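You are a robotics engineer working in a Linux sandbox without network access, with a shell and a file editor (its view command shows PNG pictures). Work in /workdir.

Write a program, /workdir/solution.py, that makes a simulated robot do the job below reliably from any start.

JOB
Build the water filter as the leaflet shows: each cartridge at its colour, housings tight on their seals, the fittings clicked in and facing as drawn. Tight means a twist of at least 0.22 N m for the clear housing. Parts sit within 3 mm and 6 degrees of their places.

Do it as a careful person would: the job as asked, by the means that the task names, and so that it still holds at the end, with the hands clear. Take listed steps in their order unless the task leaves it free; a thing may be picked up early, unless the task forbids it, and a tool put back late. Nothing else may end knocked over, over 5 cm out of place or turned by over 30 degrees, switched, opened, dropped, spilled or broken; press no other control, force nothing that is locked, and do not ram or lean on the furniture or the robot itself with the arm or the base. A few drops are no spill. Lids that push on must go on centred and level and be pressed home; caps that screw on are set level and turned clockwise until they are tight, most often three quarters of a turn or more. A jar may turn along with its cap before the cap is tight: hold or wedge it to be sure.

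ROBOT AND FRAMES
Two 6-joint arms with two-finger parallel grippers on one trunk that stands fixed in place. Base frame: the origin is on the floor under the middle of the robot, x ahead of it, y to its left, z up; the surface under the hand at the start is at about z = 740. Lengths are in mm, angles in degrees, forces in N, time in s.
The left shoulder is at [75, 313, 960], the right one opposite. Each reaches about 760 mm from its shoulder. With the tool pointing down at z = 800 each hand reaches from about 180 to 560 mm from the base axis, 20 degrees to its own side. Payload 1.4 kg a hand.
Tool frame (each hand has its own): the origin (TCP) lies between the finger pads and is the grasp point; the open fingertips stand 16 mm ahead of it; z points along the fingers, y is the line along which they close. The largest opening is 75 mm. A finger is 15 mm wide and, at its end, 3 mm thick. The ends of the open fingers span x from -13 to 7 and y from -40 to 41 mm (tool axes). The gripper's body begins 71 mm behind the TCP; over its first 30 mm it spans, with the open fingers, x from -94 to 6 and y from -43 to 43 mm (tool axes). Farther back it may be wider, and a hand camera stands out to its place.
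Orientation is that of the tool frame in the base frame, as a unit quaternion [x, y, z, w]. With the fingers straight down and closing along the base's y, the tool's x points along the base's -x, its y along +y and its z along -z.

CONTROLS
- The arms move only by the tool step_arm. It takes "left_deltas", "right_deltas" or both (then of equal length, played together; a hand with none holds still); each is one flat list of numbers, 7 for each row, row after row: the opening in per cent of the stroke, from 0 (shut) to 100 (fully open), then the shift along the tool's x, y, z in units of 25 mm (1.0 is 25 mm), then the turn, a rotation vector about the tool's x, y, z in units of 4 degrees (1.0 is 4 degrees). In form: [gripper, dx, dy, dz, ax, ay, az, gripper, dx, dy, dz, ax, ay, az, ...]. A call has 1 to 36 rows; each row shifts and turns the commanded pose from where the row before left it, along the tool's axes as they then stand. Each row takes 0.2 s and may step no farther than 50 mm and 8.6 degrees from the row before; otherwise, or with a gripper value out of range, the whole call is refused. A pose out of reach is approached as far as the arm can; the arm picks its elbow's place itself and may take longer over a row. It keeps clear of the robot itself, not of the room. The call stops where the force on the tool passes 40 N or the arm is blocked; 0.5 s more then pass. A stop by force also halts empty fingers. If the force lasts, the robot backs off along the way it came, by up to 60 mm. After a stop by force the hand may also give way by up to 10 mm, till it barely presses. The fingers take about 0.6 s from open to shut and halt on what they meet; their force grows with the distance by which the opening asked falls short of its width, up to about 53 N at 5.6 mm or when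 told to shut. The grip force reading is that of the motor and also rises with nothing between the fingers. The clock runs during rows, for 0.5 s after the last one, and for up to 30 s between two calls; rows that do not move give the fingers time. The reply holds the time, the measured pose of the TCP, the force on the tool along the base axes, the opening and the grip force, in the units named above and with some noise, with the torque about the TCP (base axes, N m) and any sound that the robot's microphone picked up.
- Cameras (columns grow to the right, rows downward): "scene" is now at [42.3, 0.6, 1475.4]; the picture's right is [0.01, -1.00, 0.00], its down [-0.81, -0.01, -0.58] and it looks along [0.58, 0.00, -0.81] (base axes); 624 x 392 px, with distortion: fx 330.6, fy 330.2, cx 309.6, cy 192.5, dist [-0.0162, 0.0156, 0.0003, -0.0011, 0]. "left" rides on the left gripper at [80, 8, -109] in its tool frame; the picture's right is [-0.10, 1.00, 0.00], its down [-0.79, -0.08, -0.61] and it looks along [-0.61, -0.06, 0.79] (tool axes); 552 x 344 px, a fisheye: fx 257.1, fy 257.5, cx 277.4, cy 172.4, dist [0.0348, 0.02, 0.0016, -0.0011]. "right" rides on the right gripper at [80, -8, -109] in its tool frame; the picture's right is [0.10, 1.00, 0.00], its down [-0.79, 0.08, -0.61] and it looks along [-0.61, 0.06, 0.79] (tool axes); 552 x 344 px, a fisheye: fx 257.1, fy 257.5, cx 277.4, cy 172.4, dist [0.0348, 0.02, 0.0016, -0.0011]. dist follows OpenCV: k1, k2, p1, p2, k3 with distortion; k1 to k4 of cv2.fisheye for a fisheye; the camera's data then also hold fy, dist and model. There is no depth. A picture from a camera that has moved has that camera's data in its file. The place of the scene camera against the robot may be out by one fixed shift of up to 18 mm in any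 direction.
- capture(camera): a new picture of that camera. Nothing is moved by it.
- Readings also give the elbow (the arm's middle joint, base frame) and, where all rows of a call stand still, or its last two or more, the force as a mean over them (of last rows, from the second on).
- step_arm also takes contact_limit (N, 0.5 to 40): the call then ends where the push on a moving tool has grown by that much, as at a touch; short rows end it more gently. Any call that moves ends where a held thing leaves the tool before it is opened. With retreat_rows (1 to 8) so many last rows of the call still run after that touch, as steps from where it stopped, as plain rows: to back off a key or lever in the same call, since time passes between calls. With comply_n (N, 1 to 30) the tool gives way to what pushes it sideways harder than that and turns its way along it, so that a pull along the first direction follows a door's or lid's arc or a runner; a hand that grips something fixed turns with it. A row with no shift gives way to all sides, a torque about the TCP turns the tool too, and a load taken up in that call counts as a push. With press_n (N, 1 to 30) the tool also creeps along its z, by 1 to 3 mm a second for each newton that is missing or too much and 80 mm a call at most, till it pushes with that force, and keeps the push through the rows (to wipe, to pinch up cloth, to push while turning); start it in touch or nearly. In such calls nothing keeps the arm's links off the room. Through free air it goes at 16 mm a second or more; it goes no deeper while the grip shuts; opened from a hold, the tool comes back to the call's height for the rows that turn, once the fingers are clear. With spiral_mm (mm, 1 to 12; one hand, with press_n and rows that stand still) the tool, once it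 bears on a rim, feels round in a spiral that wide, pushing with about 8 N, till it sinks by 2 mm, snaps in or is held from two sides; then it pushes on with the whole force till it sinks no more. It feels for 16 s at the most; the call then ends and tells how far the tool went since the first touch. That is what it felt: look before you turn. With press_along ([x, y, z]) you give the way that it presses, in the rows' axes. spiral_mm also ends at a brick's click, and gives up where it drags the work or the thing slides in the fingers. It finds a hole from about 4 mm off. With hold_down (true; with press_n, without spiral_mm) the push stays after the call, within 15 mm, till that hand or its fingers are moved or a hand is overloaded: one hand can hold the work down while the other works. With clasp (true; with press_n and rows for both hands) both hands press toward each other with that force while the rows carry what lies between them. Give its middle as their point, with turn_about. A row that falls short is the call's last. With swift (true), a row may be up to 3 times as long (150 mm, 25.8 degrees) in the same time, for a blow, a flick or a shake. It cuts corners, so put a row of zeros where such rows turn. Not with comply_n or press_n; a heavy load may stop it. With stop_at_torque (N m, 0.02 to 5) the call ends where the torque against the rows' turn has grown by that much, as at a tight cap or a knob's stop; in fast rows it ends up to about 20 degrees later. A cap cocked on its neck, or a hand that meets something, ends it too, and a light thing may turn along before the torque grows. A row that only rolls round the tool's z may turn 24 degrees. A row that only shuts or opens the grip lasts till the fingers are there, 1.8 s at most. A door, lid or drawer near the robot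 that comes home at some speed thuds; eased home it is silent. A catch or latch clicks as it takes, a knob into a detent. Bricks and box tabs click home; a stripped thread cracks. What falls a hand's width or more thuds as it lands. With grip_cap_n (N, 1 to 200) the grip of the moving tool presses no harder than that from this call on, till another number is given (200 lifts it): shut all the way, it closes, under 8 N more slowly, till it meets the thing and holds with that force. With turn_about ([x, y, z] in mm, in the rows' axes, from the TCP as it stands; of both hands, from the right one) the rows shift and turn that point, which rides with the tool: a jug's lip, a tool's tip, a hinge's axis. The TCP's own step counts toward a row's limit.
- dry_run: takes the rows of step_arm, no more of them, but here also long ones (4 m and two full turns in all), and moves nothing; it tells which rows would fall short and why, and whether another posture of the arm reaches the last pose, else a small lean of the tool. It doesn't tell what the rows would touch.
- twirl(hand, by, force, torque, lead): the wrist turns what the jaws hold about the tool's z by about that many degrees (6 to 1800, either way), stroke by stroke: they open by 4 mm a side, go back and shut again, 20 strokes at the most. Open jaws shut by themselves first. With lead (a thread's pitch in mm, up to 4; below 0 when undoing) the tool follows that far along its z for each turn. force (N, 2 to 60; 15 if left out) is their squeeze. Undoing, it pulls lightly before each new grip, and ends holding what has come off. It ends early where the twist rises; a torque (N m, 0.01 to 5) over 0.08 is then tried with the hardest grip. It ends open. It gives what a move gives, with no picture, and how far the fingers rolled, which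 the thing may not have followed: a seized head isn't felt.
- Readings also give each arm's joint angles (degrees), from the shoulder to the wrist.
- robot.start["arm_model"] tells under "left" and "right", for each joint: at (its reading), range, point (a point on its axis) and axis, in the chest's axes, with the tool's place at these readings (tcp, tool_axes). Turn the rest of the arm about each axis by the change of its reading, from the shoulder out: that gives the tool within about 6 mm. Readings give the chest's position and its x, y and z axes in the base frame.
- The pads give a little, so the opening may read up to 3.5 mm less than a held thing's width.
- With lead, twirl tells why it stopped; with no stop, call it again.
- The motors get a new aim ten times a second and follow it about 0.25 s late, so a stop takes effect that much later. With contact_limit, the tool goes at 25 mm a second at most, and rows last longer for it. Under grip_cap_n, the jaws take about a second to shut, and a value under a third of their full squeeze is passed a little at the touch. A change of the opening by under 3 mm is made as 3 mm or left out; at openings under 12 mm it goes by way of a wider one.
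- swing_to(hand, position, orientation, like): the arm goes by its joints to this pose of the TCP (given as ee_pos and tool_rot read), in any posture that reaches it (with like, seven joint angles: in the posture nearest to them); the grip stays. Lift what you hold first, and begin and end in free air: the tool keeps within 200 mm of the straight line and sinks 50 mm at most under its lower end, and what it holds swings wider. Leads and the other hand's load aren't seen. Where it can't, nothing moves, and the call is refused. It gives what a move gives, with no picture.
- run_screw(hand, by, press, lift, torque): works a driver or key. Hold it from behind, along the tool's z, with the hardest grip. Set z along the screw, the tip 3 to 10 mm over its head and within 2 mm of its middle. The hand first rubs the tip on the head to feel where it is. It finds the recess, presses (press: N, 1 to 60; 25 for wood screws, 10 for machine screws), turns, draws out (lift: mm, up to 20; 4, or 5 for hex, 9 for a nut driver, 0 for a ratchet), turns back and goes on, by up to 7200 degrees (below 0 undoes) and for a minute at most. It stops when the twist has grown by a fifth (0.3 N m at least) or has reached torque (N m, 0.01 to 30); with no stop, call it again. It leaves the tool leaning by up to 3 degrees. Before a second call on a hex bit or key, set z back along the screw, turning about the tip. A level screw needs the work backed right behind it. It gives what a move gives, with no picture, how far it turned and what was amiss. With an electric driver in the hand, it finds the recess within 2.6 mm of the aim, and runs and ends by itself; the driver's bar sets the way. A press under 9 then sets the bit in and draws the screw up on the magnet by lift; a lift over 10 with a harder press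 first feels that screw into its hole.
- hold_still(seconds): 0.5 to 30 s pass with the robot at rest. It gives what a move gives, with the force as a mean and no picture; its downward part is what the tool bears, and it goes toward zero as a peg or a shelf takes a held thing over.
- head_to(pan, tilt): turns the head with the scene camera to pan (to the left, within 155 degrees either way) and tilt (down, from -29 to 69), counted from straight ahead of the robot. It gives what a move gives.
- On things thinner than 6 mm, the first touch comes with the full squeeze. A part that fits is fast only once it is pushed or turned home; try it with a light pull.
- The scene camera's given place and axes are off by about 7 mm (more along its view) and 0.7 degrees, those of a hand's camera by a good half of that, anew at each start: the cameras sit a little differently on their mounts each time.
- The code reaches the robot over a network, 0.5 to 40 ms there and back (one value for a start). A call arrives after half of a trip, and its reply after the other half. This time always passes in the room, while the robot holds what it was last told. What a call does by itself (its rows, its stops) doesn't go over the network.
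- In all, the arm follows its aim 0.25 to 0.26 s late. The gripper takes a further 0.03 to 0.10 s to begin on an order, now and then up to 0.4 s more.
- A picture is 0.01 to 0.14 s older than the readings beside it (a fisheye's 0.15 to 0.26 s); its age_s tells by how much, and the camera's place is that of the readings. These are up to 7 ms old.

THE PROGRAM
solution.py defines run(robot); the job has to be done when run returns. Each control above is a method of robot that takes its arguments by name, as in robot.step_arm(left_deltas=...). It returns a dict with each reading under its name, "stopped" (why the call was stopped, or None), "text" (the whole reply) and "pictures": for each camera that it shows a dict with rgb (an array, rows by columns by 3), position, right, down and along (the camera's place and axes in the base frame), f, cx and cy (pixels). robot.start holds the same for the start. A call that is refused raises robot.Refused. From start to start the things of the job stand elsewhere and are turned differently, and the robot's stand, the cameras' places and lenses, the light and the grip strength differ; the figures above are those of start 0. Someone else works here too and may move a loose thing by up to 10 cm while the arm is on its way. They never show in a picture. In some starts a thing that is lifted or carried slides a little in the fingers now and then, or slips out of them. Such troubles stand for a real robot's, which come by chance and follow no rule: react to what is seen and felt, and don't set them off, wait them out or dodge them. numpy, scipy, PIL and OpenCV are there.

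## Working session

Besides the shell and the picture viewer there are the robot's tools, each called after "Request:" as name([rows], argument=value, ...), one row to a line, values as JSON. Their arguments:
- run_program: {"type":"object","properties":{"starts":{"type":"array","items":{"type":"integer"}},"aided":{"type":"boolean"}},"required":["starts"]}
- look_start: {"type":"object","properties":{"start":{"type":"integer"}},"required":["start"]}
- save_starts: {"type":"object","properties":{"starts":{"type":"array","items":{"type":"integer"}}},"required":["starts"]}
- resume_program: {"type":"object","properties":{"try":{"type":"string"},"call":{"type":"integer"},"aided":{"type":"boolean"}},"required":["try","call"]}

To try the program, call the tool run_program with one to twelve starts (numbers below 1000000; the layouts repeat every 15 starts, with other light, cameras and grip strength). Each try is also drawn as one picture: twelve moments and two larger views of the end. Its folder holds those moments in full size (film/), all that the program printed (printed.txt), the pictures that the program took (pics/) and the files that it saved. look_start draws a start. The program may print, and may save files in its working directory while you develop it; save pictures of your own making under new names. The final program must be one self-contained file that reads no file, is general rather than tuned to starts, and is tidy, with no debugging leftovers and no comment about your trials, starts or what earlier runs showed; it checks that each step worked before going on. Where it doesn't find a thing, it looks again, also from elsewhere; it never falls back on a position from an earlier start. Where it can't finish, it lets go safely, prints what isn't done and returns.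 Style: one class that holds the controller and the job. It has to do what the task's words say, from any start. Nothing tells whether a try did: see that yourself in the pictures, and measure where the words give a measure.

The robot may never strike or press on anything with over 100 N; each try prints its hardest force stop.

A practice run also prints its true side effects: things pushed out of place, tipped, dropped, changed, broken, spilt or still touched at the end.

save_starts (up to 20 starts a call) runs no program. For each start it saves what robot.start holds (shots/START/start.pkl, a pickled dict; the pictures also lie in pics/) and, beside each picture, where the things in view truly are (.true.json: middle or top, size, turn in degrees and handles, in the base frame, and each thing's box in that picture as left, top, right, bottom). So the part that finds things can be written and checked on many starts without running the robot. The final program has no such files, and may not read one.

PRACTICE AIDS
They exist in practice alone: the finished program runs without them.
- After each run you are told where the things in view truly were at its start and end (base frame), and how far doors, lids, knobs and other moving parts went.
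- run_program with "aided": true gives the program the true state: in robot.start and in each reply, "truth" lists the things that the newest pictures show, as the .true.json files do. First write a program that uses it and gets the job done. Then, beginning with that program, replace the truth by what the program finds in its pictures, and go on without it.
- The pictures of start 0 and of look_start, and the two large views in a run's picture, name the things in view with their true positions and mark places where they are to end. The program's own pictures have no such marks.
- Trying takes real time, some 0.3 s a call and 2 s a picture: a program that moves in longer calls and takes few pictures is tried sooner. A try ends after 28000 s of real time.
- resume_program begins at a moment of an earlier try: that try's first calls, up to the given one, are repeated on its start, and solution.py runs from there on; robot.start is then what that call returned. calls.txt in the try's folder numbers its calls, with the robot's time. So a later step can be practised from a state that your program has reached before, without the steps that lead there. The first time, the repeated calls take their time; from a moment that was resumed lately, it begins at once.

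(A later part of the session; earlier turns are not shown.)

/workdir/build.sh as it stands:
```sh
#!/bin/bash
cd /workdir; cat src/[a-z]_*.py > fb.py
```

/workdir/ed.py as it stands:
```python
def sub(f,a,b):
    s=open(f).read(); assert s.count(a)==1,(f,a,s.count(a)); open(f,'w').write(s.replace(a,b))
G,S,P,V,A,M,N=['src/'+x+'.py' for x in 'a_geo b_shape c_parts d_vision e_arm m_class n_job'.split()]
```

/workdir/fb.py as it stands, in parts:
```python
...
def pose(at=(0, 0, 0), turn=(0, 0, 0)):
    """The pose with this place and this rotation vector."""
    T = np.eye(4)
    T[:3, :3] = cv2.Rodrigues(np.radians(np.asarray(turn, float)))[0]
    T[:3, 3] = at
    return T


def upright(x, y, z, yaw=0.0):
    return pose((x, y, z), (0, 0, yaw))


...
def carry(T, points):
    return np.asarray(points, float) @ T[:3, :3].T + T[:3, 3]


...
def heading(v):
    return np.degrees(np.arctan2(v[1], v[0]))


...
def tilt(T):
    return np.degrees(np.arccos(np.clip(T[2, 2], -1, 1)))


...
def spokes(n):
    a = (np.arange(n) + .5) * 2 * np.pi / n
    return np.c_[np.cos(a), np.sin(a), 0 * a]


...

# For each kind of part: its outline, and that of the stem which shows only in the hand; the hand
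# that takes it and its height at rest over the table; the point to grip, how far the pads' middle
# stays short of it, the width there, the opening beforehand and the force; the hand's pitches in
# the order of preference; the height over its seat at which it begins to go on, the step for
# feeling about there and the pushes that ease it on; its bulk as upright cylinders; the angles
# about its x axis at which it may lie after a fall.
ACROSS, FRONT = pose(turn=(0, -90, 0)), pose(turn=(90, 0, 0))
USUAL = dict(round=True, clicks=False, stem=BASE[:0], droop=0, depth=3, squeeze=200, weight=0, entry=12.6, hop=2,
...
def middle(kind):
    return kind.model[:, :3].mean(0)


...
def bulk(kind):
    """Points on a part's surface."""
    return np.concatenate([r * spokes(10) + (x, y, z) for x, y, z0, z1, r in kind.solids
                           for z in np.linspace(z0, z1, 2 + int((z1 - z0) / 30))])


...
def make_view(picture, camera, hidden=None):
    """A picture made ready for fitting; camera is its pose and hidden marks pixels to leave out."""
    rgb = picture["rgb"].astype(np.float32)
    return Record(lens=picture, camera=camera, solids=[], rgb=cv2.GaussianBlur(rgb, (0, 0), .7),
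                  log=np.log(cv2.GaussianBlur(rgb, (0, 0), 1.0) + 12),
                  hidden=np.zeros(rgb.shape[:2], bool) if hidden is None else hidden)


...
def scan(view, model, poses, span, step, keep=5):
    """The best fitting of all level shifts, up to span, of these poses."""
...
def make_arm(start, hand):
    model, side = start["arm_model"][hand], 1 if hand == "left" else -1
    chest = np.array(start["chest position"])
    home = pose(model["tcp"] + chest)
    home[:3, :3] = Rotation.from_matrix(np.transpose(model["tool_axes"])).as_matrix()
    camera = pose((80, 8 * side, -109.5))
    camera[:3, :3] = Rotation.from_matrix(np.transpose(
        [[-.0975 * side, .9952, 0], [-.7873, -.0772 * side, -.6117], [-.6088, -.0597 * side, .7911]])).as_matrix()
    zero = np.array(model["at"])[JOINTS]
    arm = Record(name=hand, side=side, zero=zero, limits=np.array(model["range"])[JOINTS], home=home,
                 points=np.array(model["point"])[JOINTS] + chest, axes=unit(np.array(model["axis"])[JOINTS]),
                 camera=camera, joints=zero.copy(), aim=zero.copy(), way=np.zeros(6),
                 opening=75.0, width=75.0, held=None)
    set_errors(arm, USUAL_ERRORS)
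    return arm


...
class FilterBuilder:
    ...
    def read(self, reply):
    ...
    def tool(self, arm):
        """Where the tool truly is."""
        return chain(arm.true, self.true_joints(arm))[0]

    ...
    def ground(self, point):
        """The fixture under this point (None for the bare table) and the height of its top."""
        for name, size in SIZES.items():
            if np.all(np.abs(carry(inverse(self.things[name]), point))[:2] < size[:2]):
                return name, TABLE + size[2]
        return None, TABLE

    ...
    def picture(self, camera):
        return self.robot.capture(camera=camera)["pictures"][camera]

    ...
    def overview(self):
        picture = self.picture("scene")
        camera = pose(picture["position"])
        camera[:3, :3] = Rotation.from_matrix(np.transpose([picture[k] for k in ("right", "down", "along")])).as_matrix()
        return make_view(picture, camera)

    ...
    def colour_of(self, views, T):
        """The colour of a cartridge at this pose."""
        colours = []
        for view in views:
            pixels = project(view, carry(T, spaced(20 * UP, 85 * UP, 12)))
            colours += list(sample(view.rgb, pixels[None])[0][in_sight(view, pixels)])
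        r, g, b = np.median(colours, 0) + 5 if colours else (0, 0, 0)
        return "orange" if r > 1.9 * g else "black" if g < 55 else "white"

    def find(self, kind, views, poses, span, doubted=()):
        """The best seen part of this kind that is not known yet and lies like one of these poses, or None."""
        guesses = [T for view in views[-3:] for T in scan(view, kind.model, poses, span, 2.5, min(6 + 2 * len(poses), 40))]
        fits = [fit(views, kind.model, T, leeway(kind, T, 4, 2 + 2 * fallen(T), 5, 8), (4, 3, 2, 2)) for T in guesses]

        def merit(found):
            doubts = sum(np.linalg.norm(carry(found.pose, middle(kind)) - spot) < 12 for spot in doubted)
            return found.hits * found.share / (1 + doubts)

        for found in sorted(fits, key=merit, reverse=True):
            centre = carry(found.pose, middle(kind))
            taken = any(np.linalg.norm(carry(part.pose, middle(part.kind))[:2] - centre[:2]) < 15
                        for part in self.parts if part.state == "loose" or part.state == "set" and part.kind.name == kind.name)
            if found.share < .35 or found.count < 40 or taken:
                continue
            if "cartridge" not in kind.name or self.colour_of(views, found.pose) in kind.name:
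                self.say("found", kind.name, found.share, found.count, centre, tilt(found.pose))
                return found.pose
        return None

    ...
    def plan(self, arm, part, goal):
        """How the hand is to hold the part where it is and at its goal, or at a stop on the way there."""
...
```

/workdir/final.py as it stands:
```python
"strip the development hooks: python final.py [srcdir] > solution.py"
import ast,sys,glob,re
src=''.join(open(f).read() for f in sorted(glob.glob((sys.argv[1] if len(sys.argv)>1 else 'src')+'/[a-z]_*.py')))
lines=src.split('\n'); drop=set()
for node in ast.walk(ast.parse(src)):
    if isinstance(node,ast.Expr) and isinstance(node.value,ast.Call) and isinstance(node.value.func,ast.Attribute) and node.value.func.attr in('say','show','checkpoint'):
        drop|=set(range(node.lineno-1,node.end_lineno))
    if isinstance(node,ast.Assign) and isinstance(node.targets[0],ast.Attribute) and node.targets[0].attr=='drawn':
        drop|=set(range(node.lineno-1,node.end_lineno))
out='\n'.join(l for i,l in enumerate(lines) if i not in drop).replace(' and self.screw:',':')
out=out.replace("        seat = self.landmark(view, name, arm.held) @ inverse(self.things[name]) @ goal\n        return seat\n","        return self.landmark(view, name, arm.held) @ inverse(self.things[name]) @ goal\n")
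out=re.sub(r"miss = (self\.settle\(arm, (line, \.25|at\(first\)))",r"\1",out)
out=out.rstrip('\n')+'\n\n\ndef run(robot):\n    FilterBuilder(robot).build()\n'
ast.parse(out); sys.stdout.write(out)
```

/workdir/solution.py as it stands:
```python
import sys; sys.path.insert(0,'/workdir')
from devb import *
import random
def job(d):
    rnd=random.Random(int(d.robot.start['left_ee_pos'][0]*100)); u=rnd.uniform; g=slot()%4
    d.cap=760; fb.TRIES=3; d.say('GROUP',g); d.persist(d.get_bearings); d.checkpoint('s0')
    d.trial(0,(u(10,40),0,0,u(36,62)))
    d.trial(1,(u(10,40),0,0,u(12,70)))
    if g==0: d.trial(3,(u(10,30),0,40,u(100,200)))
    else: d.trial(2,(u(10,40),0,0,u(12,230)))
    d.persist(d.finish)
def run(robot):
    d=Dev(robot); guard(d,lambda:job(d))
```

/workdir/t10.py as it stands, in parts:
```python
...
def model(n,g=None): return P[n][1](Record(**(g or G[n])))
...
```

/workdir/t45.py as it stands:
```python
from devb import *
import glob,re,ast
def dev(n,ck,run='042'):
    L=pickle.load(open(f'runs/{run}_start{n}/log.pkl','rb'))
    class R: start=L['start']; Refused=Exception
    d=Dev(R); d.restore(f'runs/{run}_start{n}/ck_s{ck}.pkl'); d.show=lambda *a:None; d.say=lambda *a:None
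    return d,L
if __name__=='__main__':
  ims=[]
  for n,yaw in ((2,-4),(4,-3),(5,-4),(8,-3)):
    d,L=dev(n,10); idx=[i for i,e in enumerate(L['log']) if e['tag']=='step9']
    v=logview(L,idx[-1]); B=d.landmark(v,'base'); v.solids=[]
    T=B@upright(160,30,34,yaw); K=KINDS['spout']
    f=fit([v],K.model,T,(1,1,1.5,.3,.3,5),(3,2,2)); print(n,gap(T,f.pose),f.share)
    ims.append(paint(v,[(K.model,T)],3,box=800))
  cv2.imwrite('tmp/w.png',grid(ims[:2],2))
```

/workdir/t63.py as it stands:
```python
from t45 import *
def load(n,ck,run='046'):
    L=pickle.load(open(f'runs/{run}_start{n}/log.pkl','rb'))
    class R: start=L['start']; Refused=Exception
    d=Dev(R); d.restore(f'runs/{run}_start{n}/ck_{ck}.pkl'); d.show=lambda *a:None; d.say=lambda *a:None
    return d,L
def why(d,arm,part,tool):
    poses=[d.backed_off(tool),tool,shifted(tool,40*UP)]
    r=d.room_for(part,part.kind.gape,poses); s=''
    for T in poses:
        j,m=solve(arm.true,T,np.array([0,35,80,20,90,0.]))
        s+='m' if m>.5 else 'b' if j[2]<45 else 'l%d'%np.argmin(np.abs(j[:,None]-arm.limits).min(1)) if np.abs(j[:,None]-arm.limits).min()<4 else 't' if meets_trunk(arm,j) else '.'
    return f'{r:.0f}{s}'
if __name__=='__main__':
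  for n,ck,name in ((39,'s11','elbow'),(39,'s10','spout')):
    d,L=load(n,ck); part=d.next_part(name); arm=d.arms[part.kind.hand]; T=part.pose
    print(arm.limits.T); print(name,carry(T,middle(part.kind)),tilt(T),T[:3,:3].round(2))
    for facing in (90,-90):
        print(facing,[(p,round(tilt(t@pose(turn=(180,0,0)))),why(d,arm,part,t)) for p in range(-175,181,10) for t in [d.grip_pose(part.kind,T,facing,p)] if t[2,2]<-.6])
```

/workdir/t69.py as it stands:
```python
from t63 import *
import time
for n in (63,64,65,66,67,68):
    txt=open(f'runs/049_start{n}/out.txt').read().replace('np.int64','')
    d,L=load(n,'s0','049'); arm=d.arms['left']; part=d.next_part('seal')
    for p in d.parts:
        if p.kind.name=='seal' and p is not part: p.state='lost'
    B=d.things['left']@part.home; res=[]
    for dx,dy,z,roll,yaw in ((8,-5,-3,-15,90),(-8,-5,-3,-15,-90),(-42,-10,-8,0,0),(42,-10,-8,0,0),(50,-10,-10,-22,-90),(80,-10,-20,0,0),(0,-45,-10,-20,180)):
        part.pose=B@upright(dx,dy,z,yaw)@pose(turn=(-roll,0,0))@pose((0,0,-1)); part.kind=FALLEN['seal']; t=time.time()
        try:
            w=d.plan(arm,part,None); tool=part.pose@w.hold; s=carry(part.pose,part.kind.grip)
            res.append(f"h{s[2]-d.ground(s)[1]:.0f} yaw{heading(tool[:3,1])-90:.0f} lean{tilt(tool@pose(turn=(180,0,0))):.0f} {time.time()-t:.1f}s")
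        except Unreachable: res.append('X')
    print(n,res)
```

```bash
cd /workdir && cat > t70.py <<'E'
from t63 import *
import time
for n,c in ((75,(361,250.5,740)),(73,(352,247,740))):
    d,L=load(n,'s1','050'); arm=d.arms['left']
    part=min([p for p in d.parts if p.kind.name=='seal'],key=lambda p:p.pose[2,3]); print(part.pose[:3,3],tilt(part.pose))
    part.kind=FALLEN['seal']; part.state='loose'
    w=d.plan(arm,part,None); tool=part.pose@w.hold; s=carry(part.pose,part.kind.grip)
    print(s.round(),tool[:3,3].round(),heading(tool[:3,1])-90,tilt(tool@pose(turn=(180,0,0))))
E
python t70.py; python t69.py
```

```text
[362.04 255.9  741.74] 0.09930847021274813
[358. 231. 744.] [357. 231. 755.] -8.306234941259646 4.999999999999992
[334.25 247.37 743.39] 0.7801371588696216
[329. 223. 745.] [328. 223. 755.] -10.84751678425961 4.999999999999919
63 ['h1 yaw-7 lean5 0.5s', 'h1 yaw-4 lean5 0.5s', 'h2 yaw48 lean5 0.5s', 'h2 yaw-59 lean5 0.5s', 'h9 yaw-76 lean5 0.3s', 'h2 yaw-21 lean5 0.6s', 'h12 yaw-6 lean5 0.4s']
64 ['h1 yaw-6 lean5 0.5s', 'h1 yaw-3 lean5 0.4s', 'h3 yaw48 lean5 0.5s', 'h3 yaw-58 lean5 0.5s', 'h10 yaw-75 lean5 0.4s', 'h3 yaw-20 lean5 0.6s', 'h-2 yaw-20 lean5 0.4s']
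65 ['h1 yaw-9 lean5 0.5s', 'h1 yaw-6 lean5 0.5s', 'h3 yaw-45 lean5 0.5s', 'h3 yaw-61 lean5 0.5s', 'h10 yaw-78 lean5 0.4s', 'h3 yaw-23 lean5 0.6s', 'h12 yaw-9 lean5 0.4s']
66 ['h1 yaw-12 lean5 0.5s', 'h1 yaw-9 lean5 0.5s', 'h3 yaw-47 lean5 0.6s', 'h3 yaw-49 lean5 0.6s', 'h9 yaw-66 lean5 0.3s', 'h3 yaw-26 lean5 0.7s', 'h-1 yaw-13 lean5 0.5s']
67 ['h2 yaw-11 lean5 0.6s', 'h2 yaw-8 lean5 0.6s', 'h3 yaw-47 lean5 0.7s', 'h3 yaw-47 lean5 0.7s', 'h9 yaw-64 lean5 0.5s', 'h3 yaw-24 lean5 0.6s', 'h-1 yaw-11 lean5 0.5s']
68 ['h1 yaw-8 lean5 0.6s', 'h1 yaw-5 lean5 0.4s', 'h3 yaw-44 lean5 0.5s', 'h3 yaw-59 lean5 0.5s', 'h10 yaw-76 lean5 0.3s', 'h3 yaw-21 lean5 0.6s', 'h-0 yaw-7 lean5 0.4s']
```

```bash
cd /workdir && python - <<'E'
from ed import *
sub(P,"""# For each kind of part: its outline, and that of the stem which shows only in the hand; the hand
# that takes it and its height at rest over the table; the point to grip, how far the pads' middle
# stays short of it, the width there, the opening beforehand and the force; the hand's pitches in
# the order of preference; the height over its seat at which it begins to go on, the step for
# feeling about there and the pushes that ease it on; its bulk as upright cylinders; the angles
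# about its x axis at which it may lie after a fall.
""","""# What is known of each kind of part:
#   model, stem     its outline, and that of the end which shows only in the hand
#   solids, holder  its bulk and that of its holder on the board, as upright cylinders
#   hand, rest      the hand that takes it, and its height over the table when on its board
#   round, droop    whether it has no facing, and how far it leans in its holder
#   grip, depth     the point to grip, and how far the TCP stays short of it
#   width, squash   the width there, and by how much less the fingers may read
#   gape, squeeze   the opening beforehand, and the grip's force
#   pitches         the hand's pitches in the order of preference (least_pitch: the least allowed)
#   entry, hop      the height over its seat at which it begins to go on, and the step for feeling about there
#   pushes, clicks  the forces that ease it on, and whether it clicks home
#   rolls           the angles about its x axis at which it may lie after a fall
""")
E
./build.sh; python final.py > tmp/final050.py; awk 'length>120{print FILENAME": "FNR": "length}' tmp/final050.py; python -m pyflakes tmp/final050.py 2>&1 | head; grep -n "self\.say\|self\.show\|self\.tr(\|self\.F(\|drawn\|checkpoint\|screw\b" tmp/final050.py; wc tmp/final050.py
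```

```text
tmp/final050.py: 257: 121
tmp/final050.py: 630: 122
tmp/final050.py: 909: 121
tmp/final050.py: 1014: 123
tmp/final050.py: 1024: 127
tmp/final050.py: 1078: 121
tmp/final050.py: 1103: 123
python3.13: No module named pyflakes
128:    """A circle drawn on a face; with facing 1 or -1, only its half nearer to that side of the view."""
197:# the base's, its x points to the right and its y to the back when it faces as drawn.
483:        step, drawn = np.zeros(6), prior @ gap(T, expected)
487:            step = np.linalg.solve(information + prior, J.T @ (w * offset) + drawn)
1266:        """A hold and a stop that bring the part nearer to standing as drawn."""
1594:            raise Trouble(f"the {kind.name} does not face as drawn")
 1660 10959 85486 tmp/final050.py
```

```bash
cd /workdir && for n in 257 630 909 1014 1024 1078 1103; do sed -n ${n}p tmp/final050.py; done; cat > unused.py <<'E'
import ast,sys,collections
t=ast.parse(open(sys.argv[1]).read())
loads=collections.Counter(n.id for n in ast.walk(t) if isinstance(n,ast.Name) and isinstance(n.ctx,ast.Load))
attrs=collections.Counter(n.attr for n in ast.walk(t) if isinstance(n,ast.Attribute) and isinstance(n.ctx,ast.Load))
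for f in ast.walk(t):
    if isinstance(f,ast.FunctionDef):
        st={n.id for n in ast.walk(f) if isinstance(n,ast.Name) and isinstance(n.ctx,ast.Store)}|{a.arg for a in f.args.args}
        ld={n.id for n in ast.walk(f) if isinstance(n,ast.Name) and isinstance(n.ctx,ast.Load)}
        u=st-ld-{'_','self'}
        if u: print(f.name,'unused',u)
        if not loads[f.name] and not attrs[f.name]: print('never called',f.name)
for n in t.body:
    if isinstance(n,ast.Assign):
        for m in ast.walk(n.targets[0]):
            if isinstance(m,ast.Name) and not loads[m.id]: print('const',m.id)
E
python unused.py tmp/final050.py
```

```text
        hand="left", rest=20, grip=(0, 0, 2), depth=9, width=56, squash=33, gape=72, squeeze=6, pitches=(30, 20, 40, 50),
    wrist = np.concatenate([32 * spokes(8) + (x, 0, z) for x, z in ((-43, -115), (-43, -150), (-43, -195), (-105, -145))])
        camera[:3, :3] = Rotation.from_matrix(np.transpose([picture[k] for k in ("right", "down", "along")])).as_matrix()
        guesses = [T for view in views[-3:] for T in scan(view, kind.model, poses, span, 2.5, min(6 + 2 * len(poses), 40))]
                        for part in self.parts if part.state == "loose" or part.state == "set" and part.kind.name == kind.name)
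                    T = T @ pose(2 * middle(kind), (180, 0, 0))    # its ends look alike, but it falls away from its foot
        return abs(tilt(part.pose) - 90) < 15 and all(self.ground(p)[0] is None for p in carry(part.pose, bulk(part.kind)))
never called __init__
colour_of unused {'b'}
```

```bash
cd /workdir && python - <<'E'
from ed import *
sub(P,"""        hand="left", rest=20, grip=(0, 0, 2), depth=9, width=56, squash=33, gape=72, squeeze=6, pitches=(30, 20, 40, 50),
        entry=14, solids=[(0, 0, 0, 4, 28)], holder=[(0, y, -8, 0, 4.5) for y in range(-28, 29, 7)], rolls=(-14,)),""",
"""        hand="left", rest=20, grip=(0, 0, 2), depth=9, width=56, squash=33, gape=72, squeeze=6,
        pitches=(30, 20, 40, 50), entry=14, rolls=(-14,),
        solids=[(0, 0, 0, 4, 28)], holder=[(0, y, -8, 0, 4.5) for y in range(-28, 29, 7)]),""")
sub(A,"""    wrist = np.concatenate([32 * spokes(8) + (x, 0, z) for x, z in ((-43, -115), (-43, -150), (-43, -195), (-105, -145))])""",
"""    wrist = np.concatenate([32 * spokes(8) + (x, 0, z)
                            for x, z in ((-43, -115), (-43, -150), (-43, -195), (-105, -145))])""")
sub(M,"""        camera = pose(picture["position"])
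        camera[:3, :3] = Rotation.from_matrix(np.transpose([picture[k] for k in ("right", "down", "along")])).as_matrix()
        return make_view(picture, camera)""","""        return make_view(picture, frame(picture["position"], [picture[k] for k in ("right", "down", "along")]))""")
sub(G,"""def upright(x""","""def frame(at, axes):
    \"\"\"The pose with this place and these three axes.\"\"\"
    return pose(at, Rotation.from_matrix(np.transpose(axes)).as_rotvec(degrees=True))


def upright(x""")
sub(A,"""    home = pose(model["tcp"] + chest)
    home[:3, :3] = Rotation.from_matrix(np.transpose(model["tool_axes"])).as_matrix()
    camera = pose((80, 8 * side, -109.5))
    camera[:3, :3] = Rotation.from_matrix(np.transpose(
        [[-.0975 * side, .9952, 0], [-.7873, -.0772 * side, -.6117], [-.6088, -.0597 * side, .7911]])).as_matrix()
""","""    home = frame(model["tcp"] + chest, model["tool_axes"])
    camera = frame((80, 8 * side, -109.5),
                   [[-.0975 * side, .9952, 0], [-.7873, -.0772 * side, -.6117], [-.6088, -.0597 * side, .7911]])
""")
sub(N,"""        guesses = [T for view in views[-3:] for T in scan(view, kind.model, poses, span, 2.5, min(6 + 2 * len(poses), 40))]
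""","""        keep = min(6 + 2 * len(poses), 40)
        guesses = [T for view in views[-3:] for T in scan(view, kind.model, poses, span, 2.5, keep)]
        known = [carry(part.pose, middle(part.kind)) for part in self.parts
                 if part.state == "loose" or part.state == "set" and part.kind.name == kind.name]
""")
sub(N,"""            taken = any(np.linalg.norm(carry(part.pose, middle(part.kind))[:2] - centre[:2]) < 15
                        for part in self.parts if part.state == "loose" or part.state == "set" and part.kind.name == kind.name)
""","""            taken = any(np.linalg.norm((spot - centre)[:2]) < 15 for spot in known)
""")
sub(N,"""                    T = T @ pose(2 * middle(kind), (180, 0, 0))    # its ends look alike, but it falls away from its foot
""","""                    T = T @ pose(2 * middle(kind), (180, 0, 0))    # its ends look alike; it falls away from its foot
""")
sub(N,"""        return abs(tilt(part.pose) - 90) < 15 and all(self.ground(p)[0] is None for p in carry(part.pose, bulk(part.kind)))
""","""        points = carry(part.pose, bulk(part.kind))
        return abs(tilt(part.pose) - 90) < 15 and all(self.ground(point)[0] is None for point in points)
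""")
sub(N,"r, g, b = np.median","r, g, _ = np.median")
E
./build.sh; python final.py > tmp/final050.py; awk 'length>120{print FILENAME": "FNR": "length}' tmp/final050.py; python unused.py tmp/final050.py; time python mock.py 13 2>&1 | tail -5; cp src/* tmp/src_050/; cp tmp/final050.py solution.py
```

```text
never called __init__
DONE spout [] snapsnap
DONE elbow [] snapsnap
DONE wheel [] snap
DONE gauge [] snap
clock 884.400000000001 710
real	0m24.606s
user	0m24.169s
sys	0m0.427s
```

Request:
run_program(starts=[100,101,102,103,104,105,106,107,108,109,110,111])

```text
start 100: the program ran to its end; ended at 1254 s after 912 calls; force stops 0; side effects: none; picture: runs/051_start100/film.png
truly, at the start (base frame, mm): filter base middle [486.0, 23.0, 770.0], turned -96.0 degrees; red seal middle [373.0, 439.0, 762.0], turned -90.0 degrees; sediment cartridge middle [557.0, 355.0, 802.0], turned -90.0 degrees; red seal middle [373.0, 355.0, 762.0], turned -90.0 degrees; carbon cartridge middle [557.0, 271.0, 802.0], turned -90.0 degrees; red seal middle [373.0, 271.0, 762.0], turned -90.0 degrees; mineral cartridge middle [557.0, 439.0, 802.0], turned -90.0 degrees; clear housing middle [517.0, -248.0, 819.0], turned -96.0 degrees; clear housing middle [509.0, -331.0, 819.0], turned -96.0 degrees; clear housing middle [500.0, -415.0, 819.0], turned -96.0 degrees; inlet elbow middle [465.0, 413.0, 776.0], turned -90.0 degrees; pressure gauge middle [465.0, 305.0, 787.0], turned -90.0 degrees; swan-neck spout middle [392.0, -289.0, 827.0], turned -96.0 degrees; tap wheel middle [382.0, -389.0, 764.0], turned -96.0 degrees; cartridge board middle [465.0, 355.0, 754.0], turned -90.0 degrees; housing board middle [449.0, -325.0, 754.0], turned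 -96.0 degrees
truly, at the end (base frame, mm): filter base middle [485.0, 22.0, 770.0], turned -96.0 degrees; red seal middle [494.0, 107.0, 774.0], turned -138.0 degrees; sediment cartridge middle [494.0, 106.0, 836.0], turned -122.0 degrees; red seal middle [485.0, 23.0, 774.0], turned -134.0 degrees; carbon cartridge middle [486.0, 22.0, 836.0], turned -118.0 degrees; red seal middle [475.0, -62.0, 774.0], turned -120.0 degrees; mineral cartridge middle [476.0, -62.0, 836.0], turned -149.0 degrees; clear housing middle [494.0, 107.0, 843.0], turned -36.0 degrees; clear housing middle [485.0, 22.0, 843.0], turned -8.0 degrees; clear housing middle [476.0, -62.0, 843.0], turned -57.0 degrees; inlet elbow middle [533.0, 186.0, 796.0], turned -97.0 degrees; pressure gauge middle [475.0, 184.0, 807.0], turned -96.0 degrees; swan-neck spout middle [495.0, -166.0, 848.0], turned -95.0 degrees; tap wheel middle [440.0, -134.0, 799.0], turned -72.0 degrees; cartridge board middle [465.0, 355.0, 754.0], turned -90.0 degrees; housing board middle [449.0, -325.0, 754.0], turned -96.0 degrees

start 101: the program ran to its end; ended at 1236 s after 867 calls; force stops 0; side effects: none; picture: runs/051_start101/film.png
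truly, at the start (base frame, mm): filter base middle [506.0, -2.0, 770.0], turned -85.0 degrees; red seal middle [347.0, 444.0, 762.0], turned -95.0 degrees; sediment cartridge middle [523.0, 345.0, 802.0], turned -95.0 degrees; red seal middle [340.0, 360.0, 762.0], turned -95.0 degrees; carbon cartridge middle [516.0, 261.0, 802.0], turned -95.0 degrees; red seal middle [333.0, 277.0, 762.0], turned -95.0 degrees; mineral cartridge middle [530.0, 429.0, 802.0], turned -95.0 degrees; clear housing middle [506.0, -259.0, 819.0], turned -85.0 degrees; clear housing middle [513.0, -342.0, 819.0], turned -85.0 degrees; clear housing middle [520.0, -426.0, 819.0], turned -85.0 degrees; inlet elbow middle [436.0, 411.0, 776.0], turned -95.0 degrees; pressure gauge middle [427.0, 303.0, 787.0], turned -95.0 degrees; swan-neck spout middle [391.0, -321.0, 827.0], turned -85.0 degrees; tap wheel middle [399.0, -422.0, 764.0], turned -85.0 degrees; cartridge board middle [431.0, 353.0, 754.0], turned -95.0 degrees; housing board middle [453.0, -347.0, 754.0], turned -85.0 degrees
truly, at the end (base frame, mm): filter base middle [506.0, -2.0, 770.0], turned -85.0 degrees; red seal middle [499.0, 82.0, 774.0], turned -151.0 degrees; sediment cartridge middle [499.0, 83.0, 836.0], turned -128.0 degrees; red seal middle [506.0, -3.0, 774.0], turned -143.0 degrees; carbon cartridge middle [506.0, -3.0, 836.0], turned -124.0 degrees; red seal middle [513.0, -86.0, 774.0], turned -93.0 degrees; mineral cartridge middle [513.0, -87.0, 836.0], turned -145.0 degrees; clear housing middle [498.0, 82.0, 843.0], turned -24.0 degrees; clear housing middle [506.0, -2.0, 843.0], turned -38.0 degrees; clear housing middle [513.0, -87.0, 843.0], turned -58.0 degrees; inlet elbow middle [521.0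, 168.0, 796.0], turned -86.0 degrees; pressure gauge middle [464.0, 155.0, 807.0], turned -85.0 degrees; swan-neck spout middle [552.0, -185.0, 848.0], turned -85.0 degrees; tap wheel middle [491.0, -164.0, 799.0], turned -46.0 degrees; cartridge board middle [431.0, 352.0, 754.0], turned -95.0 degrees; housing board middle [453.0, -347.0, 754.0], turned -85.0 degrees

start 102: the program ran to its end; ended at 1250 s after 889 calls; force stops 0; side effects: none; picture: runs/051_start102/film.png
truly, at the start (base frame, mm): filter base middle [502.0, 4.0, 770.0], turned -87.0 degrees; red seal middle [368.0, 432.0, 762.0], turned -89.0 degrees; sediment cartridge middle [554.0, 351.0, 802.0], turned -89.0 degrees; red seal middle [370.0, 348.0, 762.0], turned -89.0 degrees; carbon cartridge middle [555.0, 267.0, 802.0], turned -89.0 degrees; red seal middle [371.0, 264.0, 762.0], turned -89.0 degrees; mineral cartridge middle [552.0, 435.0, 802.0], turned -89.0 degrees; clear housing middle [515.0, -263.0, 819.0], turned -91.0 degrees; clear housing middle [514.0, -347.0, 819.0], turned -91.0 degrees; clear housing middle [513.0, -431.0, 819.0], turned -91.0 degrees; inlet elbow middle [461.0, 408.0, 776.0], turned -89.0 degrees; pressure gauge middle [462.0, 300.0, 787.0], turned -89.0 degrees; swan-neck spout middle [394.0, -314.0, 827.0], turned -91.0 degrees; tap wheel middle [393.0, -415.0, 764.0], turned -91.0 degrees; cartridge board middle [462.0, 350.0, 754.0], turned -89.0 degrees; housing board middle [454.0, -346.0, 754.0], turned -91.0 degrees
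truly, at the end (base frame, mm): filter base middle [502.0, 5.0, 770.0], turned -87.0 degrees; red seal middle [497.0, 90.0, 774.0], turned -139.0 degrees; sediment cartridge middle [497.0, 89.0, 836.0], turned -121.0 degrees; red seal middle [502.0, 4.0, 774.0], turned -133.0 degrees; carbon cartridge middle [502.0, 4.0, 836.0], turned -118.0 degrees; red seal middle [507.0, -80.0, 774.0], turned -116.0 degrees; mineral cartridge middle [507.0, -80.0, 836.0], turned -145.0 degrees; clear housing middle [497.0, 90.0, 843.0], turned -28.0 degrees; clear housing middle [502.0, 5.0, 843.0], turned -33.0 degrees; clear housing middle [507.0, -80.0, 843.0], turned -58.0 degrees; inlet elbow middle [522.0, 175.0, 796.0], turned -87.0 degrees; pressure gauge middle [464.0, 163.0, 807.0], turned -87.0 degrees; swan-neck spout middle [543.0, -179.0, 848.0], turned -86.0 degrees; tap wheel middle [483.0, -157.0, 799.0], turned -54.0 degrees; cartridge board middle [462.0, 350.0, 754.0], turned -89.0 degrees; housing board middle [454.0, -346.0, 754.0], turned -91.0 degrees

start 103: the program ran to its end; ended at 1465 s after 1044 calls; force stops 0; side effects: none; picture: runs/051_start103/film.png
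truly, at the start (base frame, mm): filter base middle [492.0, 52.0, 770.0], turned -86.0 degrees; red seal middle [345.0, 480.0, 762.0], turned -84.0 degrees; sediment cartridge middle [537.0, 414.0, 802.0], turned -84.0 degrees; red seal middle [354.0, 396.0, 762.0], turned -84.0 degrees; carbon cartridge middle [545.0, 331.0, 802.0], turned -84.0 degrees; red seal middle [362.0, 313.0, 762.0], turned -84.0 degrees; mineral cartridge middle [528.0, 498.0, 802.0], turned -84.0 degrees; clear housing middle [532.0, -214.0, 819.0], turned -89.0 degrees; clear housing middle [532.0, -298.0, 819.0], turned -89.0 degrees; clear housing middle [533.0, -382.0, 819.0], turned -89.0 degrees; inlet elbow middle [439.0, 464.0, 776.0], turned -84.0 degrees; pressure gauge middle [450.0, 356.0, 787.0], turned -84.0 degrees; swan-neck spout middle [412.0, -269.0, 827.0], turned -90.0 degrees; tap wheel middle [413.0, -370.0, 764.0], turned -89.0 degrees; housing board middle [472.0, -299.0, 754.0], turned -89.0 degrees; cartridge board middle [445.0, 405.0, 754.0], turned -84.0 degrees
truly, at the end (base frame, mm): filter base middle [492.0, 51.0, 770.0], turned -86.0 degrees; red seal middle [486.0, 136.0, 774.0], turned -141.0 degrees; sediment cartridge middle [486.0, 136.0, 836.0], turned -126.0 degrees; red seal middle [492.0, 51.0, 774.0], turned -134.0 degrees; carbon cartridge middle [492.0, 51.0, 836.0], turned -119.0 degrees; red seal middle [498.0, -33.0, 774.0], turned -117.0 degrees; mineral cartridge middle [498.0, -33.0, 836.0], turned -146.0 degrees; clear housing middle [486.0, 136.0, 843.0], turned -4.0 degrees; clear housing middle [492.0, 51.0, 843.0], turned -11.0 degrees; clear housing middle [499.0, -33.0, 843.0], turned -56.0 degrees; inlet elbow middle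 [509.0, 222.0, 796.0], turned -86.0 degrees; pressure gauge middle [452.0, 209.0, 807.0], turned -86.0 degrees; swan-neck spout middle [536.0, -132.0, 848.0], turned -85.0 degrees; tap wheel middle [476.0, -110.0, 799.0], turned -68.0 degrees; cartridge board middle [445.0, 405.0, 754.0], turned -84.0 degrees; housing board middle [472.0, -299.0, 754.0], turned -89.0 degrees

start 104: the program ran to its end; ended at 1218 s after 869 calls; force stops 0; side effects: none; picture: runs/051_start104/film.png
truly, at the start (base frame, mm): filter base middle [519.0, 27.0, 770.0], turned -91.0 degrees; red seal middle [373.0, 439.0, 762.0], turned -90.0 degrees; sediment cartridge middle [557.0, 355.0, 802.0], turned -90.0 degrees; red seal middle [373.0, 355.0, 762.0], turned -90.0 degrees; carbon cartridge middle [557.0, 271.0, 802.0], turned -90.0 degrees; red seal middle [373.0, 271.0, 762.0], turned -90.0 degrees; mineral cartridge middle [557.0, 439.0, 802.0], turned -90.0 degrees; clear housing middle [520.0, -266.0, 819.0], turned -91.0 degrees; clear housing middle [519.0, -350.0, 819.0], turned -91.0 degrees; clear housing middle [518.0, -434.0, 819.0], turned -91.0 degrees; inlet elbow middle [465.0, 413.0, 776.0], turned -90.0 degrees; pressure gauge middle [465.0, 305.0, 787.0], turned -90.0 degrees; swan-neck spout middle [399.0, -318.0, 827.0], turned -91.0 degrees; tap wheel middle [398.0, -419.0, 764.0], turned -91.0 degrees; housing board middle [459.0, -349.0, 754.0], turned -91.0 degrees; cartridge board middle [465.0, 355.0, 754.0], turned -90.0 degrees
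truly, at the end (base frame, mm): filter base middle [519.0, 26.0, 770.0], turned -91.0 degrees; red seal middle [522.0, 111.0, 774.0], turned -135.0 degrees; sediment cartridge middle [521.0, 111.0, 836.0], turned -119.0 degrees; red seal middle [519.0, 26.0, 774.0], turned -131.0 degrees; carbon cartridge middle [519.0, 27.0, 836.0], turned -116.0 degrees; red seal middle [517.0, -59.0, 774.0], turned -121.0 degrees; mineral cartridge middle [517.0, -58.0, 836.0], turned -144.0 degrees; clear housing middle [521.0, 111.0, 843.0], turned -12.0 degrees; clear housing middle [519.0, 26.0, 843.0], turned -35.0 degrees; clear housing middle [517.0, -59.0, 843.0], turned -54.0 degrees; inlet elbow middle [553.0, 194.0, 796.0], turned -92.0 degrees; pressure gauge middle [495.0, 187.0, 807.0], turned -91.0 degrees; swan-neck spout middle [545.0, -160.0, 848.0], turned -91.0 degrees; tap wheel middle [488.0, -133.0, 799.0], turned -60.0 degrees; cartridge board middle [465.0, 355.0, 754.0], turned -90.0 degrees; housing board middle [459.0, -349.0, 754.0], turned -91.0 degrees

start 105: the program ran to its end; ended at 1264 s after 919 calls; force stops 0; side effects: none; picture: runs/051_start105/film.png
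truly, at the start (base frame, mm): filter base middle [506.0, 53.0, 770.0], turned -78.0 degrees; red seal middle [373.0, 484.0, 762.0], turned -91.0 degrees; sediment cartridge middle [555.0, 396.0, 802.0], turned -91.0 degrees; red seal middle [371.0, 400.0, 762.0], turned -91.0 degrees; carbon cartridge middle [553.0, 312.0, 802.0], turned -91.0 degrees; red seal middle [369.0, 316.0, 762.0], turned -91.0 degrees; mineral cartridge middle [557.0, 480.0, 802.0], turned -91.0 degrees; clear housing middle [531.0, -213.0, 819.0], turned -94.0 degrees; clear housing middle [526.0, -296.0, 819.0], turned -94.0 degrees; clear housing middle [521.0, -380.0, 819.0], turned -94.0 degrees; inlet elbow middle [464.0, 457.0, 776.0], turned -91.0 degrees; pressure gauge middle [462.0, 348.0, 787.0], turned -91.0 degrees; swan-neck spout middle [408.0, -258.0, 827.0], turned -94.0 degrees; tap wheel middle [402.0, -359.0, 764.0], turned -94.0 degrees; housing board middle [466.0, -293.0, 754.0], turned -94.0 degrees; cartridge board middle [463.0, 398.0, 754.0], turned -91.0 degrees
truly, at the end (base frame, mm): filter base middle [505.0, 53.0, 770.0], turned -78.0 degrees; red seal middle [487.0, 136.0, 774.0], turned -143.0 degrees; sediment cartridge middle [487.0, 136.0, 836.0], turned -124.0 degrees; red seal middle [505.0, 53.0, 774.0], turned -137.0 degrees; carbon cartridge middle [505.0, 53.0, 836.0], turned -121.0 degrees; red seal middle [523.0, -30.0, 774.0], turned -129.0 degrees; mineral cartridge middle [523.0, -29.0, 836.0], turned -138.0 degrees; clear housing middle [487.0, 136.0, 843.0], turned -42.0 degrees; clear housing middle [505.0, 53.0, 843.0], turned -22.0 degrees; clear housing middle [523.0, -30.0, 843.0], turned -63.0 degrees; inlet elbow middle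 [498.0, 224.0, 796.0], turned -77.0 degrees; pressure gauge middle [443.0, 203.0, 807.0], turned -77.0 degrees; swan-neck spout middle [575.0, -122.0, 848.0], turned -76.0 degrees; tap wheel middle [512.0, -109.0, 799.0], turned -69.0 degrees; cartridge board middle [463.0, 398.0, 754.0], turned -91.0 degrees; housing board middle [466.0, -293.0, 754.0], turned -94.0 degrees

start 106: the program ran to its end; ended at 1279 s after 913 calls; force stops 0; side effects: none; picture: runs/051_start106/film.png
truly, at the start (base frame, mm): filter base middle [501.0, 21.0, 770.0], turned -88.0 degrees; red seal middle [378.0, 435.0, 762.0], turned -89.0 degrees; sediment cartridge middle [564.0, 355.0, 802.0], turned -89.0 degrees; red seal middle [380.0, 351.0, 762.0], turned -89.0 degrees; carbon cartridge middle [566.0, 271.0, 802.0], turned -89.0 degrees; red seal middle [382.0, 267.0, 762.0], turned -89.0 degrees; mineral cartridge middle [562.0, 439.0, 802.0], turned -89.0 degrees; clear housing middle [516.0, -258.0, 819.0], turned -83.0 degrees; clear housing middle [526.0, -341.0, 819.0], turned -83.0 degrees; clear housing middle [536.0, -425.0, 819.0], turned -83.0 degrees; inlet elbow middle [471.0, 411.0, 776.0], turned -89.0 degrees; pressure gauge middle [473.0, 303.0, 787.0], turned -89.0 degrees; swan-neck spout middle [403.0, -325.0, 827.0], turned -83.0 degrees; tap wheel middle [416.0, -426.0, 764.0], turned -83.0 degrees; housing board middle [466.0, -349.0, 754.0], turned -83.0 degrees; cartridge board middle [472.0, 353.0, 754.0], turned -89.0 degrees
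truly, at the end (base frame, mm): filter base middle [501.0, 21.0, 770.0], turned -88.0 degrees; red seal middle [498.0, 105.0, 774.0], turned -136.0 degrees; sediment cartridge middle [499.0, 105.0, 836.0], turned -119.0 degrees; red seal middle [502.0, 21.0, 774.0], turned -132.0 degrees; carbon cartridge middle [501.0, 20.0, 836.0], turned -112.0 degrees; red seal middle [504.0, -64.0, 774.0], turned -121.0 degrees; mineral cartridge middle [503.0, -64.0, 836.0], turned -144.0 degrees; clear housing middle [498.0, 106.0, 843.0], turned -36.0 degrees; clear housing middle [501.0, 21.0, 843.0], turned -3.0 degrees; clear housing middle [504.0, -64.0, 843.0], turned -57.0 degrees; inlet elbow middle [526.0, 190.0, 796.0], turned -90.0 degrees; pressure gauge middle [468.0, 180.0, 807.0], turned -88.0 degrees; swan-neck spout middle [537.0, -164.0, 848.0], turned -87.0 degrees; tap wheel middle [478.0, -140.0, 799.0], turned -57.0 degrees; housing board middle [466.0, -349.0, 754.0], turned -83.0 degrees; cartridge board middle [472.0, 353.0, 754.0], turned -89.0 degrees

start 107: the program ran to its end; ended at 1816 s after 1218 calls; force stops 0; side effects: none; picture: runs/051_start107/film.png
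truly, at the start (base frame, mm): filter base middle [511.0, 18.0, 770.0], turned -106.0 degrees; red seal middle [373.0, 439.0, 762.0], turned -90.0 degrees; sediment cartridge middle [557.0, 355.0, 802.0], turned -90.0 degrees; red seal middle [373.0, 355.0, 762.0], turned -90.0 degrees; carbon cartridge middle [557.0, 271.0, 802.0], turned -90.0 degrees; red seal middle [373.0, 271.0, 762.0], turned -90.0 degrees; mineral cartridge middle [557.0, 439.0, 802.0], turned -90.0 degrees; clear housing middle [510.0, -244.0, 819.0], turned -90.0 degrees; clear housing middle [510.0, -328.0, 819.0], turned -90.0 degrees; clear housing middle [511.0, -412.0, 819.0], turned -90.0 degrees; inlet elbow middle [465.0, 413.0, 776.0], turned -90.0 degrees; pressure gauge middle [465.0, 305.0, 787.0], turned -90.0 degrees; swan-neck spout middle [390.0, -298.0, 827.0], turned -90.0 degrees; tap wheel middle [391.0, -399.0, 764.0], turned -90.0 degrees; cartridge board middle [465.0, 355.0, 754.0], turned -90.0 degrees; housing board middle [450.0, -329.0, 754.0], turned -90.0 degrees
truly, at the end (base frame, mm): filter base middle [510.0, 18.0, 770.0], turned -106.0 degrees; red seal middle [533.0, 100.0, 774.0], turned -140.0 degrees; sediment cartridge middle [533.0, 100.0, 836.0], turned -120.0 degrees; red seal middle [510.0, 18.0, 774.0], turned -134.0 degrees; carbon cartridge middle [510.0, 17.0, 836.0], turned -119.0 degrees; red seal middle [488.0, -64.0, 774.0], turned -119.0 degrees; mineral cartridge middle [488.0, -64.0, 836.0], turned -66.0 degrees; clear housing middle [533.0, 100.0, 843.0], turned -23.0 degrees; clear housing middle [510.0, 18.0, 843.0], turned -17.0 degrees; clear housing middle [487.0, -64.0, 843.0], turned -55.0 degrees; inlet elbow middle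 [584.0, 172.0, 796.0], turned -106.0 degrees; pressure gauge middle [526.0, 179.0, 807.0], turned -106.0 degrees; swan-neck spout middle [489.0, -169.0, 848.0], turned -105.0 degrees; tap wheel middle [440.0, -129.0, 799.0], turned -73.0 degrees; cartridge board middle [465.0, 355.0, 754.0], turned -90.0 degrees; housing board middle [450.0, -329.0, 754.0], turned -90.0 degrees

start 108: the program ran to its end; ended at 1302 s after 931 calls; force stops 0; side effects: none; picture: runs/051_start108/film.png
truly, at the start (base frame, mm): filter base middle [476.0, 0.0, 770.0], turned -95.0 degrees; red seal middle [352.0, 439.0, 762.0], turned -93.0 degrees; sediment cartridge middle [532.0, 346.0, 802.0], turned -93.0 degrees; red seal middle [348.0, 355.0, 762.0], turned -93.0 degrees; carbon cartridge middle [528.0, 262.0, 802.0], turned -93.0 degrees; red seal middle [344.0, 271.0, 762.0], turned -93.0 degrees; mineral cartridge middle [536.0, 430.0, 802.0], turned -93.0 degrees; clear housing middle [514.0, -260.0, 819.0], turned -94.0 degrees; clear housing middle [509.0, -344.0, 819.0], turned -94.0 degrees; clear housing middle [504.0, -428.0, 819.0], turned -94.0 degrees; inlet elbow middle [443.0, 409.0, 776.0], turned -93.0 degrees; pressure gauge middle [437.0, 301.0, 787.0], turned -93.0 degrees; swan-neck spout middle [391.0, -306.0, 827.0], turned -94.0 degrees; tap wheel middle [385.0, -407.0, 764.0], turned -94.0 degrees; cartridge board middle [440.0, 351.0, 754.0], turned -93.0 degrees; housing board middle [449.0, -341.0, 754.0], turned -94.0 degrees
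truly, at the end (base frame, mm): filter base middle [475.0, 0.0, 770.0], turned -95.0 degrees; red seal middle [483.0, 84.0, 774.0], turned -148.0 degrees; sediment cartridge middle [482.0, 84.0, 836.0], turned -128.0 degrees; red seal middle [476.0, -1.0, 774.0], turned -138.0 degrees; carbon cartridge middle [476.0, 0.0, 836.0], turned -123.0 degrees; red seal middle [468.0, -85.0, 774.0], turned -115.0 degrees; mineral cartridge middle [468.0, -85.0, 836.0], turned -151.0 degrees; clear housing middle [482.0, 85.0, 843.0], turned -32.0 degrees; clear housing middle [475.0, 0.0, 843.0], turned -12.0 degrees; clear housing middle [468.0, -85.0, 843.0], turned -58.0 degrees; inlet elbow middle [520.0, 165.0, 796.0], turned -96.0 degrees; pressure gauge middle [461.0, 162.0, 807.0], turned -95.0 degrees; swan-neck spout middle [489.0, -188.0, 848.0], turned -94.0 degrees; tap wheel middle [433.0, -157.0, 799.0], turned -66.0 degrees; cartridge board middle [440.0, 350.0, 754.0], turned -93.0 degrees; housing board middle [449.0, -341.0, 754.0], turned -94.0 degrees

start 109: the program ran to its end; ended at 1232 s after 882 calls; force stops 0; side effects: none; picture: runs/051_start109/film.png
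truly, at the start (base frame, mm): filter base middle [534.0, 9.0, 770.0], turned -96.0 degrees; red seal middle [377.0, 437.0, 762.0], turned -94.0 degrees; sediment cartridge middle [555.0, 342.0, 802.0], turned -94.0 degrees; red seal middle [371.0, 354.0, 762.0], turned -94.0 degrees; carbon cartridge middle [549.0, 258.0, 802.0], turned -94.0 degrees; red seal middle [366.0, 270.0, 762.0], turned -94.0 degrees; mineral cartridge middle [560.0, 425.0, 802.0], turned -94.0 degrees; clear housing middle [529.0, -271.0, 819.0], turned -88.0 degrees; clear housing middle [532.0, -355.0, 819.0], turned -88.0 degrees; clear housing middle [535.0, -439.0, 819.0], turned -88.0 degrees; inlet elbow middle [467.0, 406.0, 776.0], turned -94.0 degrees; pressure gauge middle [460.0, 298.0, 787.0], turned -94.0 degrees; swan-neck spout middle [411.0, -328.0, 827.0], turned -88.0 degrees; tap wheel middle [415.0, -429.0, 764.0], turned -88.0 degrees; cartridge board middle [463.0, 348.0, 754.0], turned -94.0 degrees; housing board middle [472.0, -357.0, 754.0], turned -88.0 degrees
truly, at the end (base frame, mm): filter base middle [534.0, 9.0, 770.0], turned -96.0 degrees; red seal middle [543.0, 93.0, 774.0], turned -142.0 degrees; sediment cartridge middle [542.0, 93.0, 836.0], turned -124.0 degrees; red seal middle [534.0, 9.0, 774.0], turned -136.0 degrees; carbon cartridge middle [533.0, 9.0, 836.0], turned -119.0 degrees; red seal middle [525.0, -76.0, 774.0], turned -113.0 degrees; mineral cartridge middle [525.0, -76.0, 836.0], turned -148.0 degrees; clear housing middle [542.0, 94.0, 843.0], turned -20.0 degrees; clear housing middle [534.0, 9.0, 843.0], turned 0.0 degrees; clear housing middle [525.0, -76.0, 843.0], turned -52.0 degrees; inlet elbow middle [580.0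, 174.0, 796.0], turned -96.0 degrees; pressure gauge middle [522.0, 171.0, 807.0], turned -96.0 degrees; swan-neck spout middle [545.0, -179.0, 848.0], turned -95.0 degrees; tap wheel middle [490.0, -147.0, 799.0], turned -56.0 degrees; cartridge board middle [463.0, 348.0, 754.0], turned -94.0 degrees; housing board middle [472.0, -357.0, 754.0], turned -88.0 degrees

start 110: the program ran to its end; ended at 1263 s after 905 calls; force stops 0; side effects: none; picture: runs/051_start110/film.png
truly, at the start (base frame, mm): filter base middle [526.0, 1.0, 770.0], turned -88.0 degrees; red seal middle [365.0, 425.0, 762.0], turned -93.0 degrees; sediment cartridge middle [544.0, 332.0, 802.0], turned -93.0 degrees; red seal middle [361.0, 341.0, 762.0], turned -93.0 degrees; carbon cartridge middle [541.0, 248.0, 802.0], turned -93.0 degrees; red seal middle [357.0, 257.0, 762.0], turned -93.0 degrees; mineral cartridge middle [548.0, 416.0, 802.0], turned -93.0 degrees; clear housing middle [530.0, -250.0, 819.0], turned -92.0 degrees; clear housing middle [527.0, -334.0, 819.0], turned -92.0 degrees; clear housing middle [524.0, -418.0, 819.0], turned -92.0 degrees; inlet elbow middle [455.0, 395.0, 776.0], turned -93.0 degrees; pressure gauge middle [450.0, 287.0, 787.0], turned -93.0 degrees; swan-neck spout middle [408.0, -298.0, 827.0], turned -92.0 degrees; tap wheel middle [405.0, -399.0, 764.0], turned -92.0 degrees; cartridge board middle [453.0, 337.0, 754.0], turned -93.0 degrees; housing board middle [467.0, -332.0, 754.0], turned -92.0 degrees
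truly, at the end (base frame, mm): filter base middle [526.0, 1.0, 770.0], turned -88.0 degrees; red seal middle [523.0, 86.0, 774.0], turned -141.0 degrees; sediment cartridge middle [523.0, 85.0, 836.0], turned -122.0 degrees; red seal middle [527.0, 0.0, 774.0], turned -134.0 degrees; carbon cartridge middle [527.0, 1.0, 836.0], turned -119.0 degrees; red seal middle [529.0, -84.0, 774.0], turned -100.0 degrees; mineral cartridge middle [529.0, -84.0, 836.0], turned -146.0 degrees; clear housing middle [523.0, 86.0, 843.0], turned -57.0 degrees; clear housing middle [526.0, 1.0, 843.0], turned -39.0 degrees; clear housing middle [529.0, -84.0, 843.0], turned -61.0 degrees; inlet elbow middle [550.0, 170.0, 796.0], turned -89.0 degrees; pressure gauge middle [492.0, 160.0, 807.0], turned -88.0 degrees; swan-neck spout middle [563.0, -184.0, 848.0], turned -88.0 degrees; tap wheel middle [504.0, -160.0, 799.0], turned -58.0 degrees; cartridge board middle [452.0, 337.0, 754.0], turned -93.0 degrees; housing board middle [467.0, -332.0, 754.0], turned -92.0 degrees

start 111: the program ran to its end; ended at 1300 s after 939 calls; force stops 0; side effects: none; picture: runs/051_start111/film.png
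truly, at the start (base frame, mm): filter base middle [513.0, 3.0, 770.0], turned -88.0 degrees; red seal middle [336.0, 416.0, 762.0], turned -89.0 degrees; sediment cartridge middle [521.0, 334.0, 802.0], turned -89.0 degrees; red seal middle [337.0, 332.0, 762.0], turned -89.0 degrees; carbon cartridge middle [521.0, 250.0, 802.0], turned -89.0 degrees; red seal middle [337.0, 248.0, 762.0], turned -89.0 degrees; mineral cartridge middle [520.0, 418.0, 802.0], turned -89.0 degrees; clear housing middle [518.0, -253.0, 819.0], turned -92.0 degrees; clear housing middle [515.0, -337.0, 819.0], turned -92.0 degrees; clear housing middle [512.0, -421.0, 819.0], turned -92.0 degrees; inlet elbow middle [428.0, 391.0, 776.0], turned -89.0 degrees; pressure gauge middle [429.0, 283.0, 787.0], turned -89.0 degrees; swan-neck spout middle [396.0, -301.0, 827.0], turned -92.0 degrees; tap wheel middle [393.0, -402.0, 764.0], turned -92.0 degrees; cartridge board middle [429.0, 333.0, 754.0], turned -89.0 degrees; housing board middle [455.0, -335.0, 754.0], turned -92.0 degrees
truly, at the end (base frame, mm): filter base middle [512.0, 3.0, 770.0], turned -88.0 degrees; red seal middle [509.0, 88.0, 774.0], turned -146.0 degrees; sediment cartridge middle [509.0, 88.0, 836.0], turned -118.0 degrees; red seal middle [513.0, 3.0, 774.0], turned -155.0 degrees; carbon cartridge middle [512.0, 3.0, 836.0], turned -115.0 degrees; red seal middle [516.0, -83.0, 774.0], turned -87.0 degrees; mineral cartridge middle [516.0, -82.0, 836.0], turned -144.0 degrees; clear housing middle [509.0, 88.0, 843.0], turned -56.0 degrees; clear housing middle [512.0, 3.0, 843.0], turned -37.0 degrees; clear housing middle [516.0, -82.0, 843.0], turned -62.0 degrees; inlet elbow middle [535.0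, 173.0, 796.0], turned -88.0 degrees; pressure gauge middle [478.0, 162.0, 807.0], turned -88.0 degrees; swan-neck spout middle [550.0, -182.0, 848.0], turned -87.0 degrees; tap wheel middle [491.0, -158.0, 799.0], turned -57.0 degrees; cartridge board middle [429.0, 333.0, 754.0], turned -89.0 degrees; housing board middle [455.0, -335.0, 754.0], turned -92.0 degrees
```

```bash
cd /workdir; cp solution.py tmp/safe051.py; for n in $(seq 100 111); do echo "== $n: $(cat runs/051_start$n/printed.txt | head -5)"; done; ls runs/051_start107; head -5 runs/051_start107/calls.txt; grep -v "^$" runs/051_start107/calls.txt | grep -iE "stop|thud|left the|crack" | cut -c1-200 | head -40
```

```text
== 100: 
== 101: 
== 102: 
== 103: 
== 104: 
== 105: 
== 106: 
== 107: 
== 108: 
== 109: 
== 110: 
== 111: 
calls.txt
film
film.png
pics
printed.txt
solution.py
1 1.0 s step_arm
2 1.8 s step_arm
3 1.8 s capture
4 8.2 s step_arm
5 8.2 s capture
```

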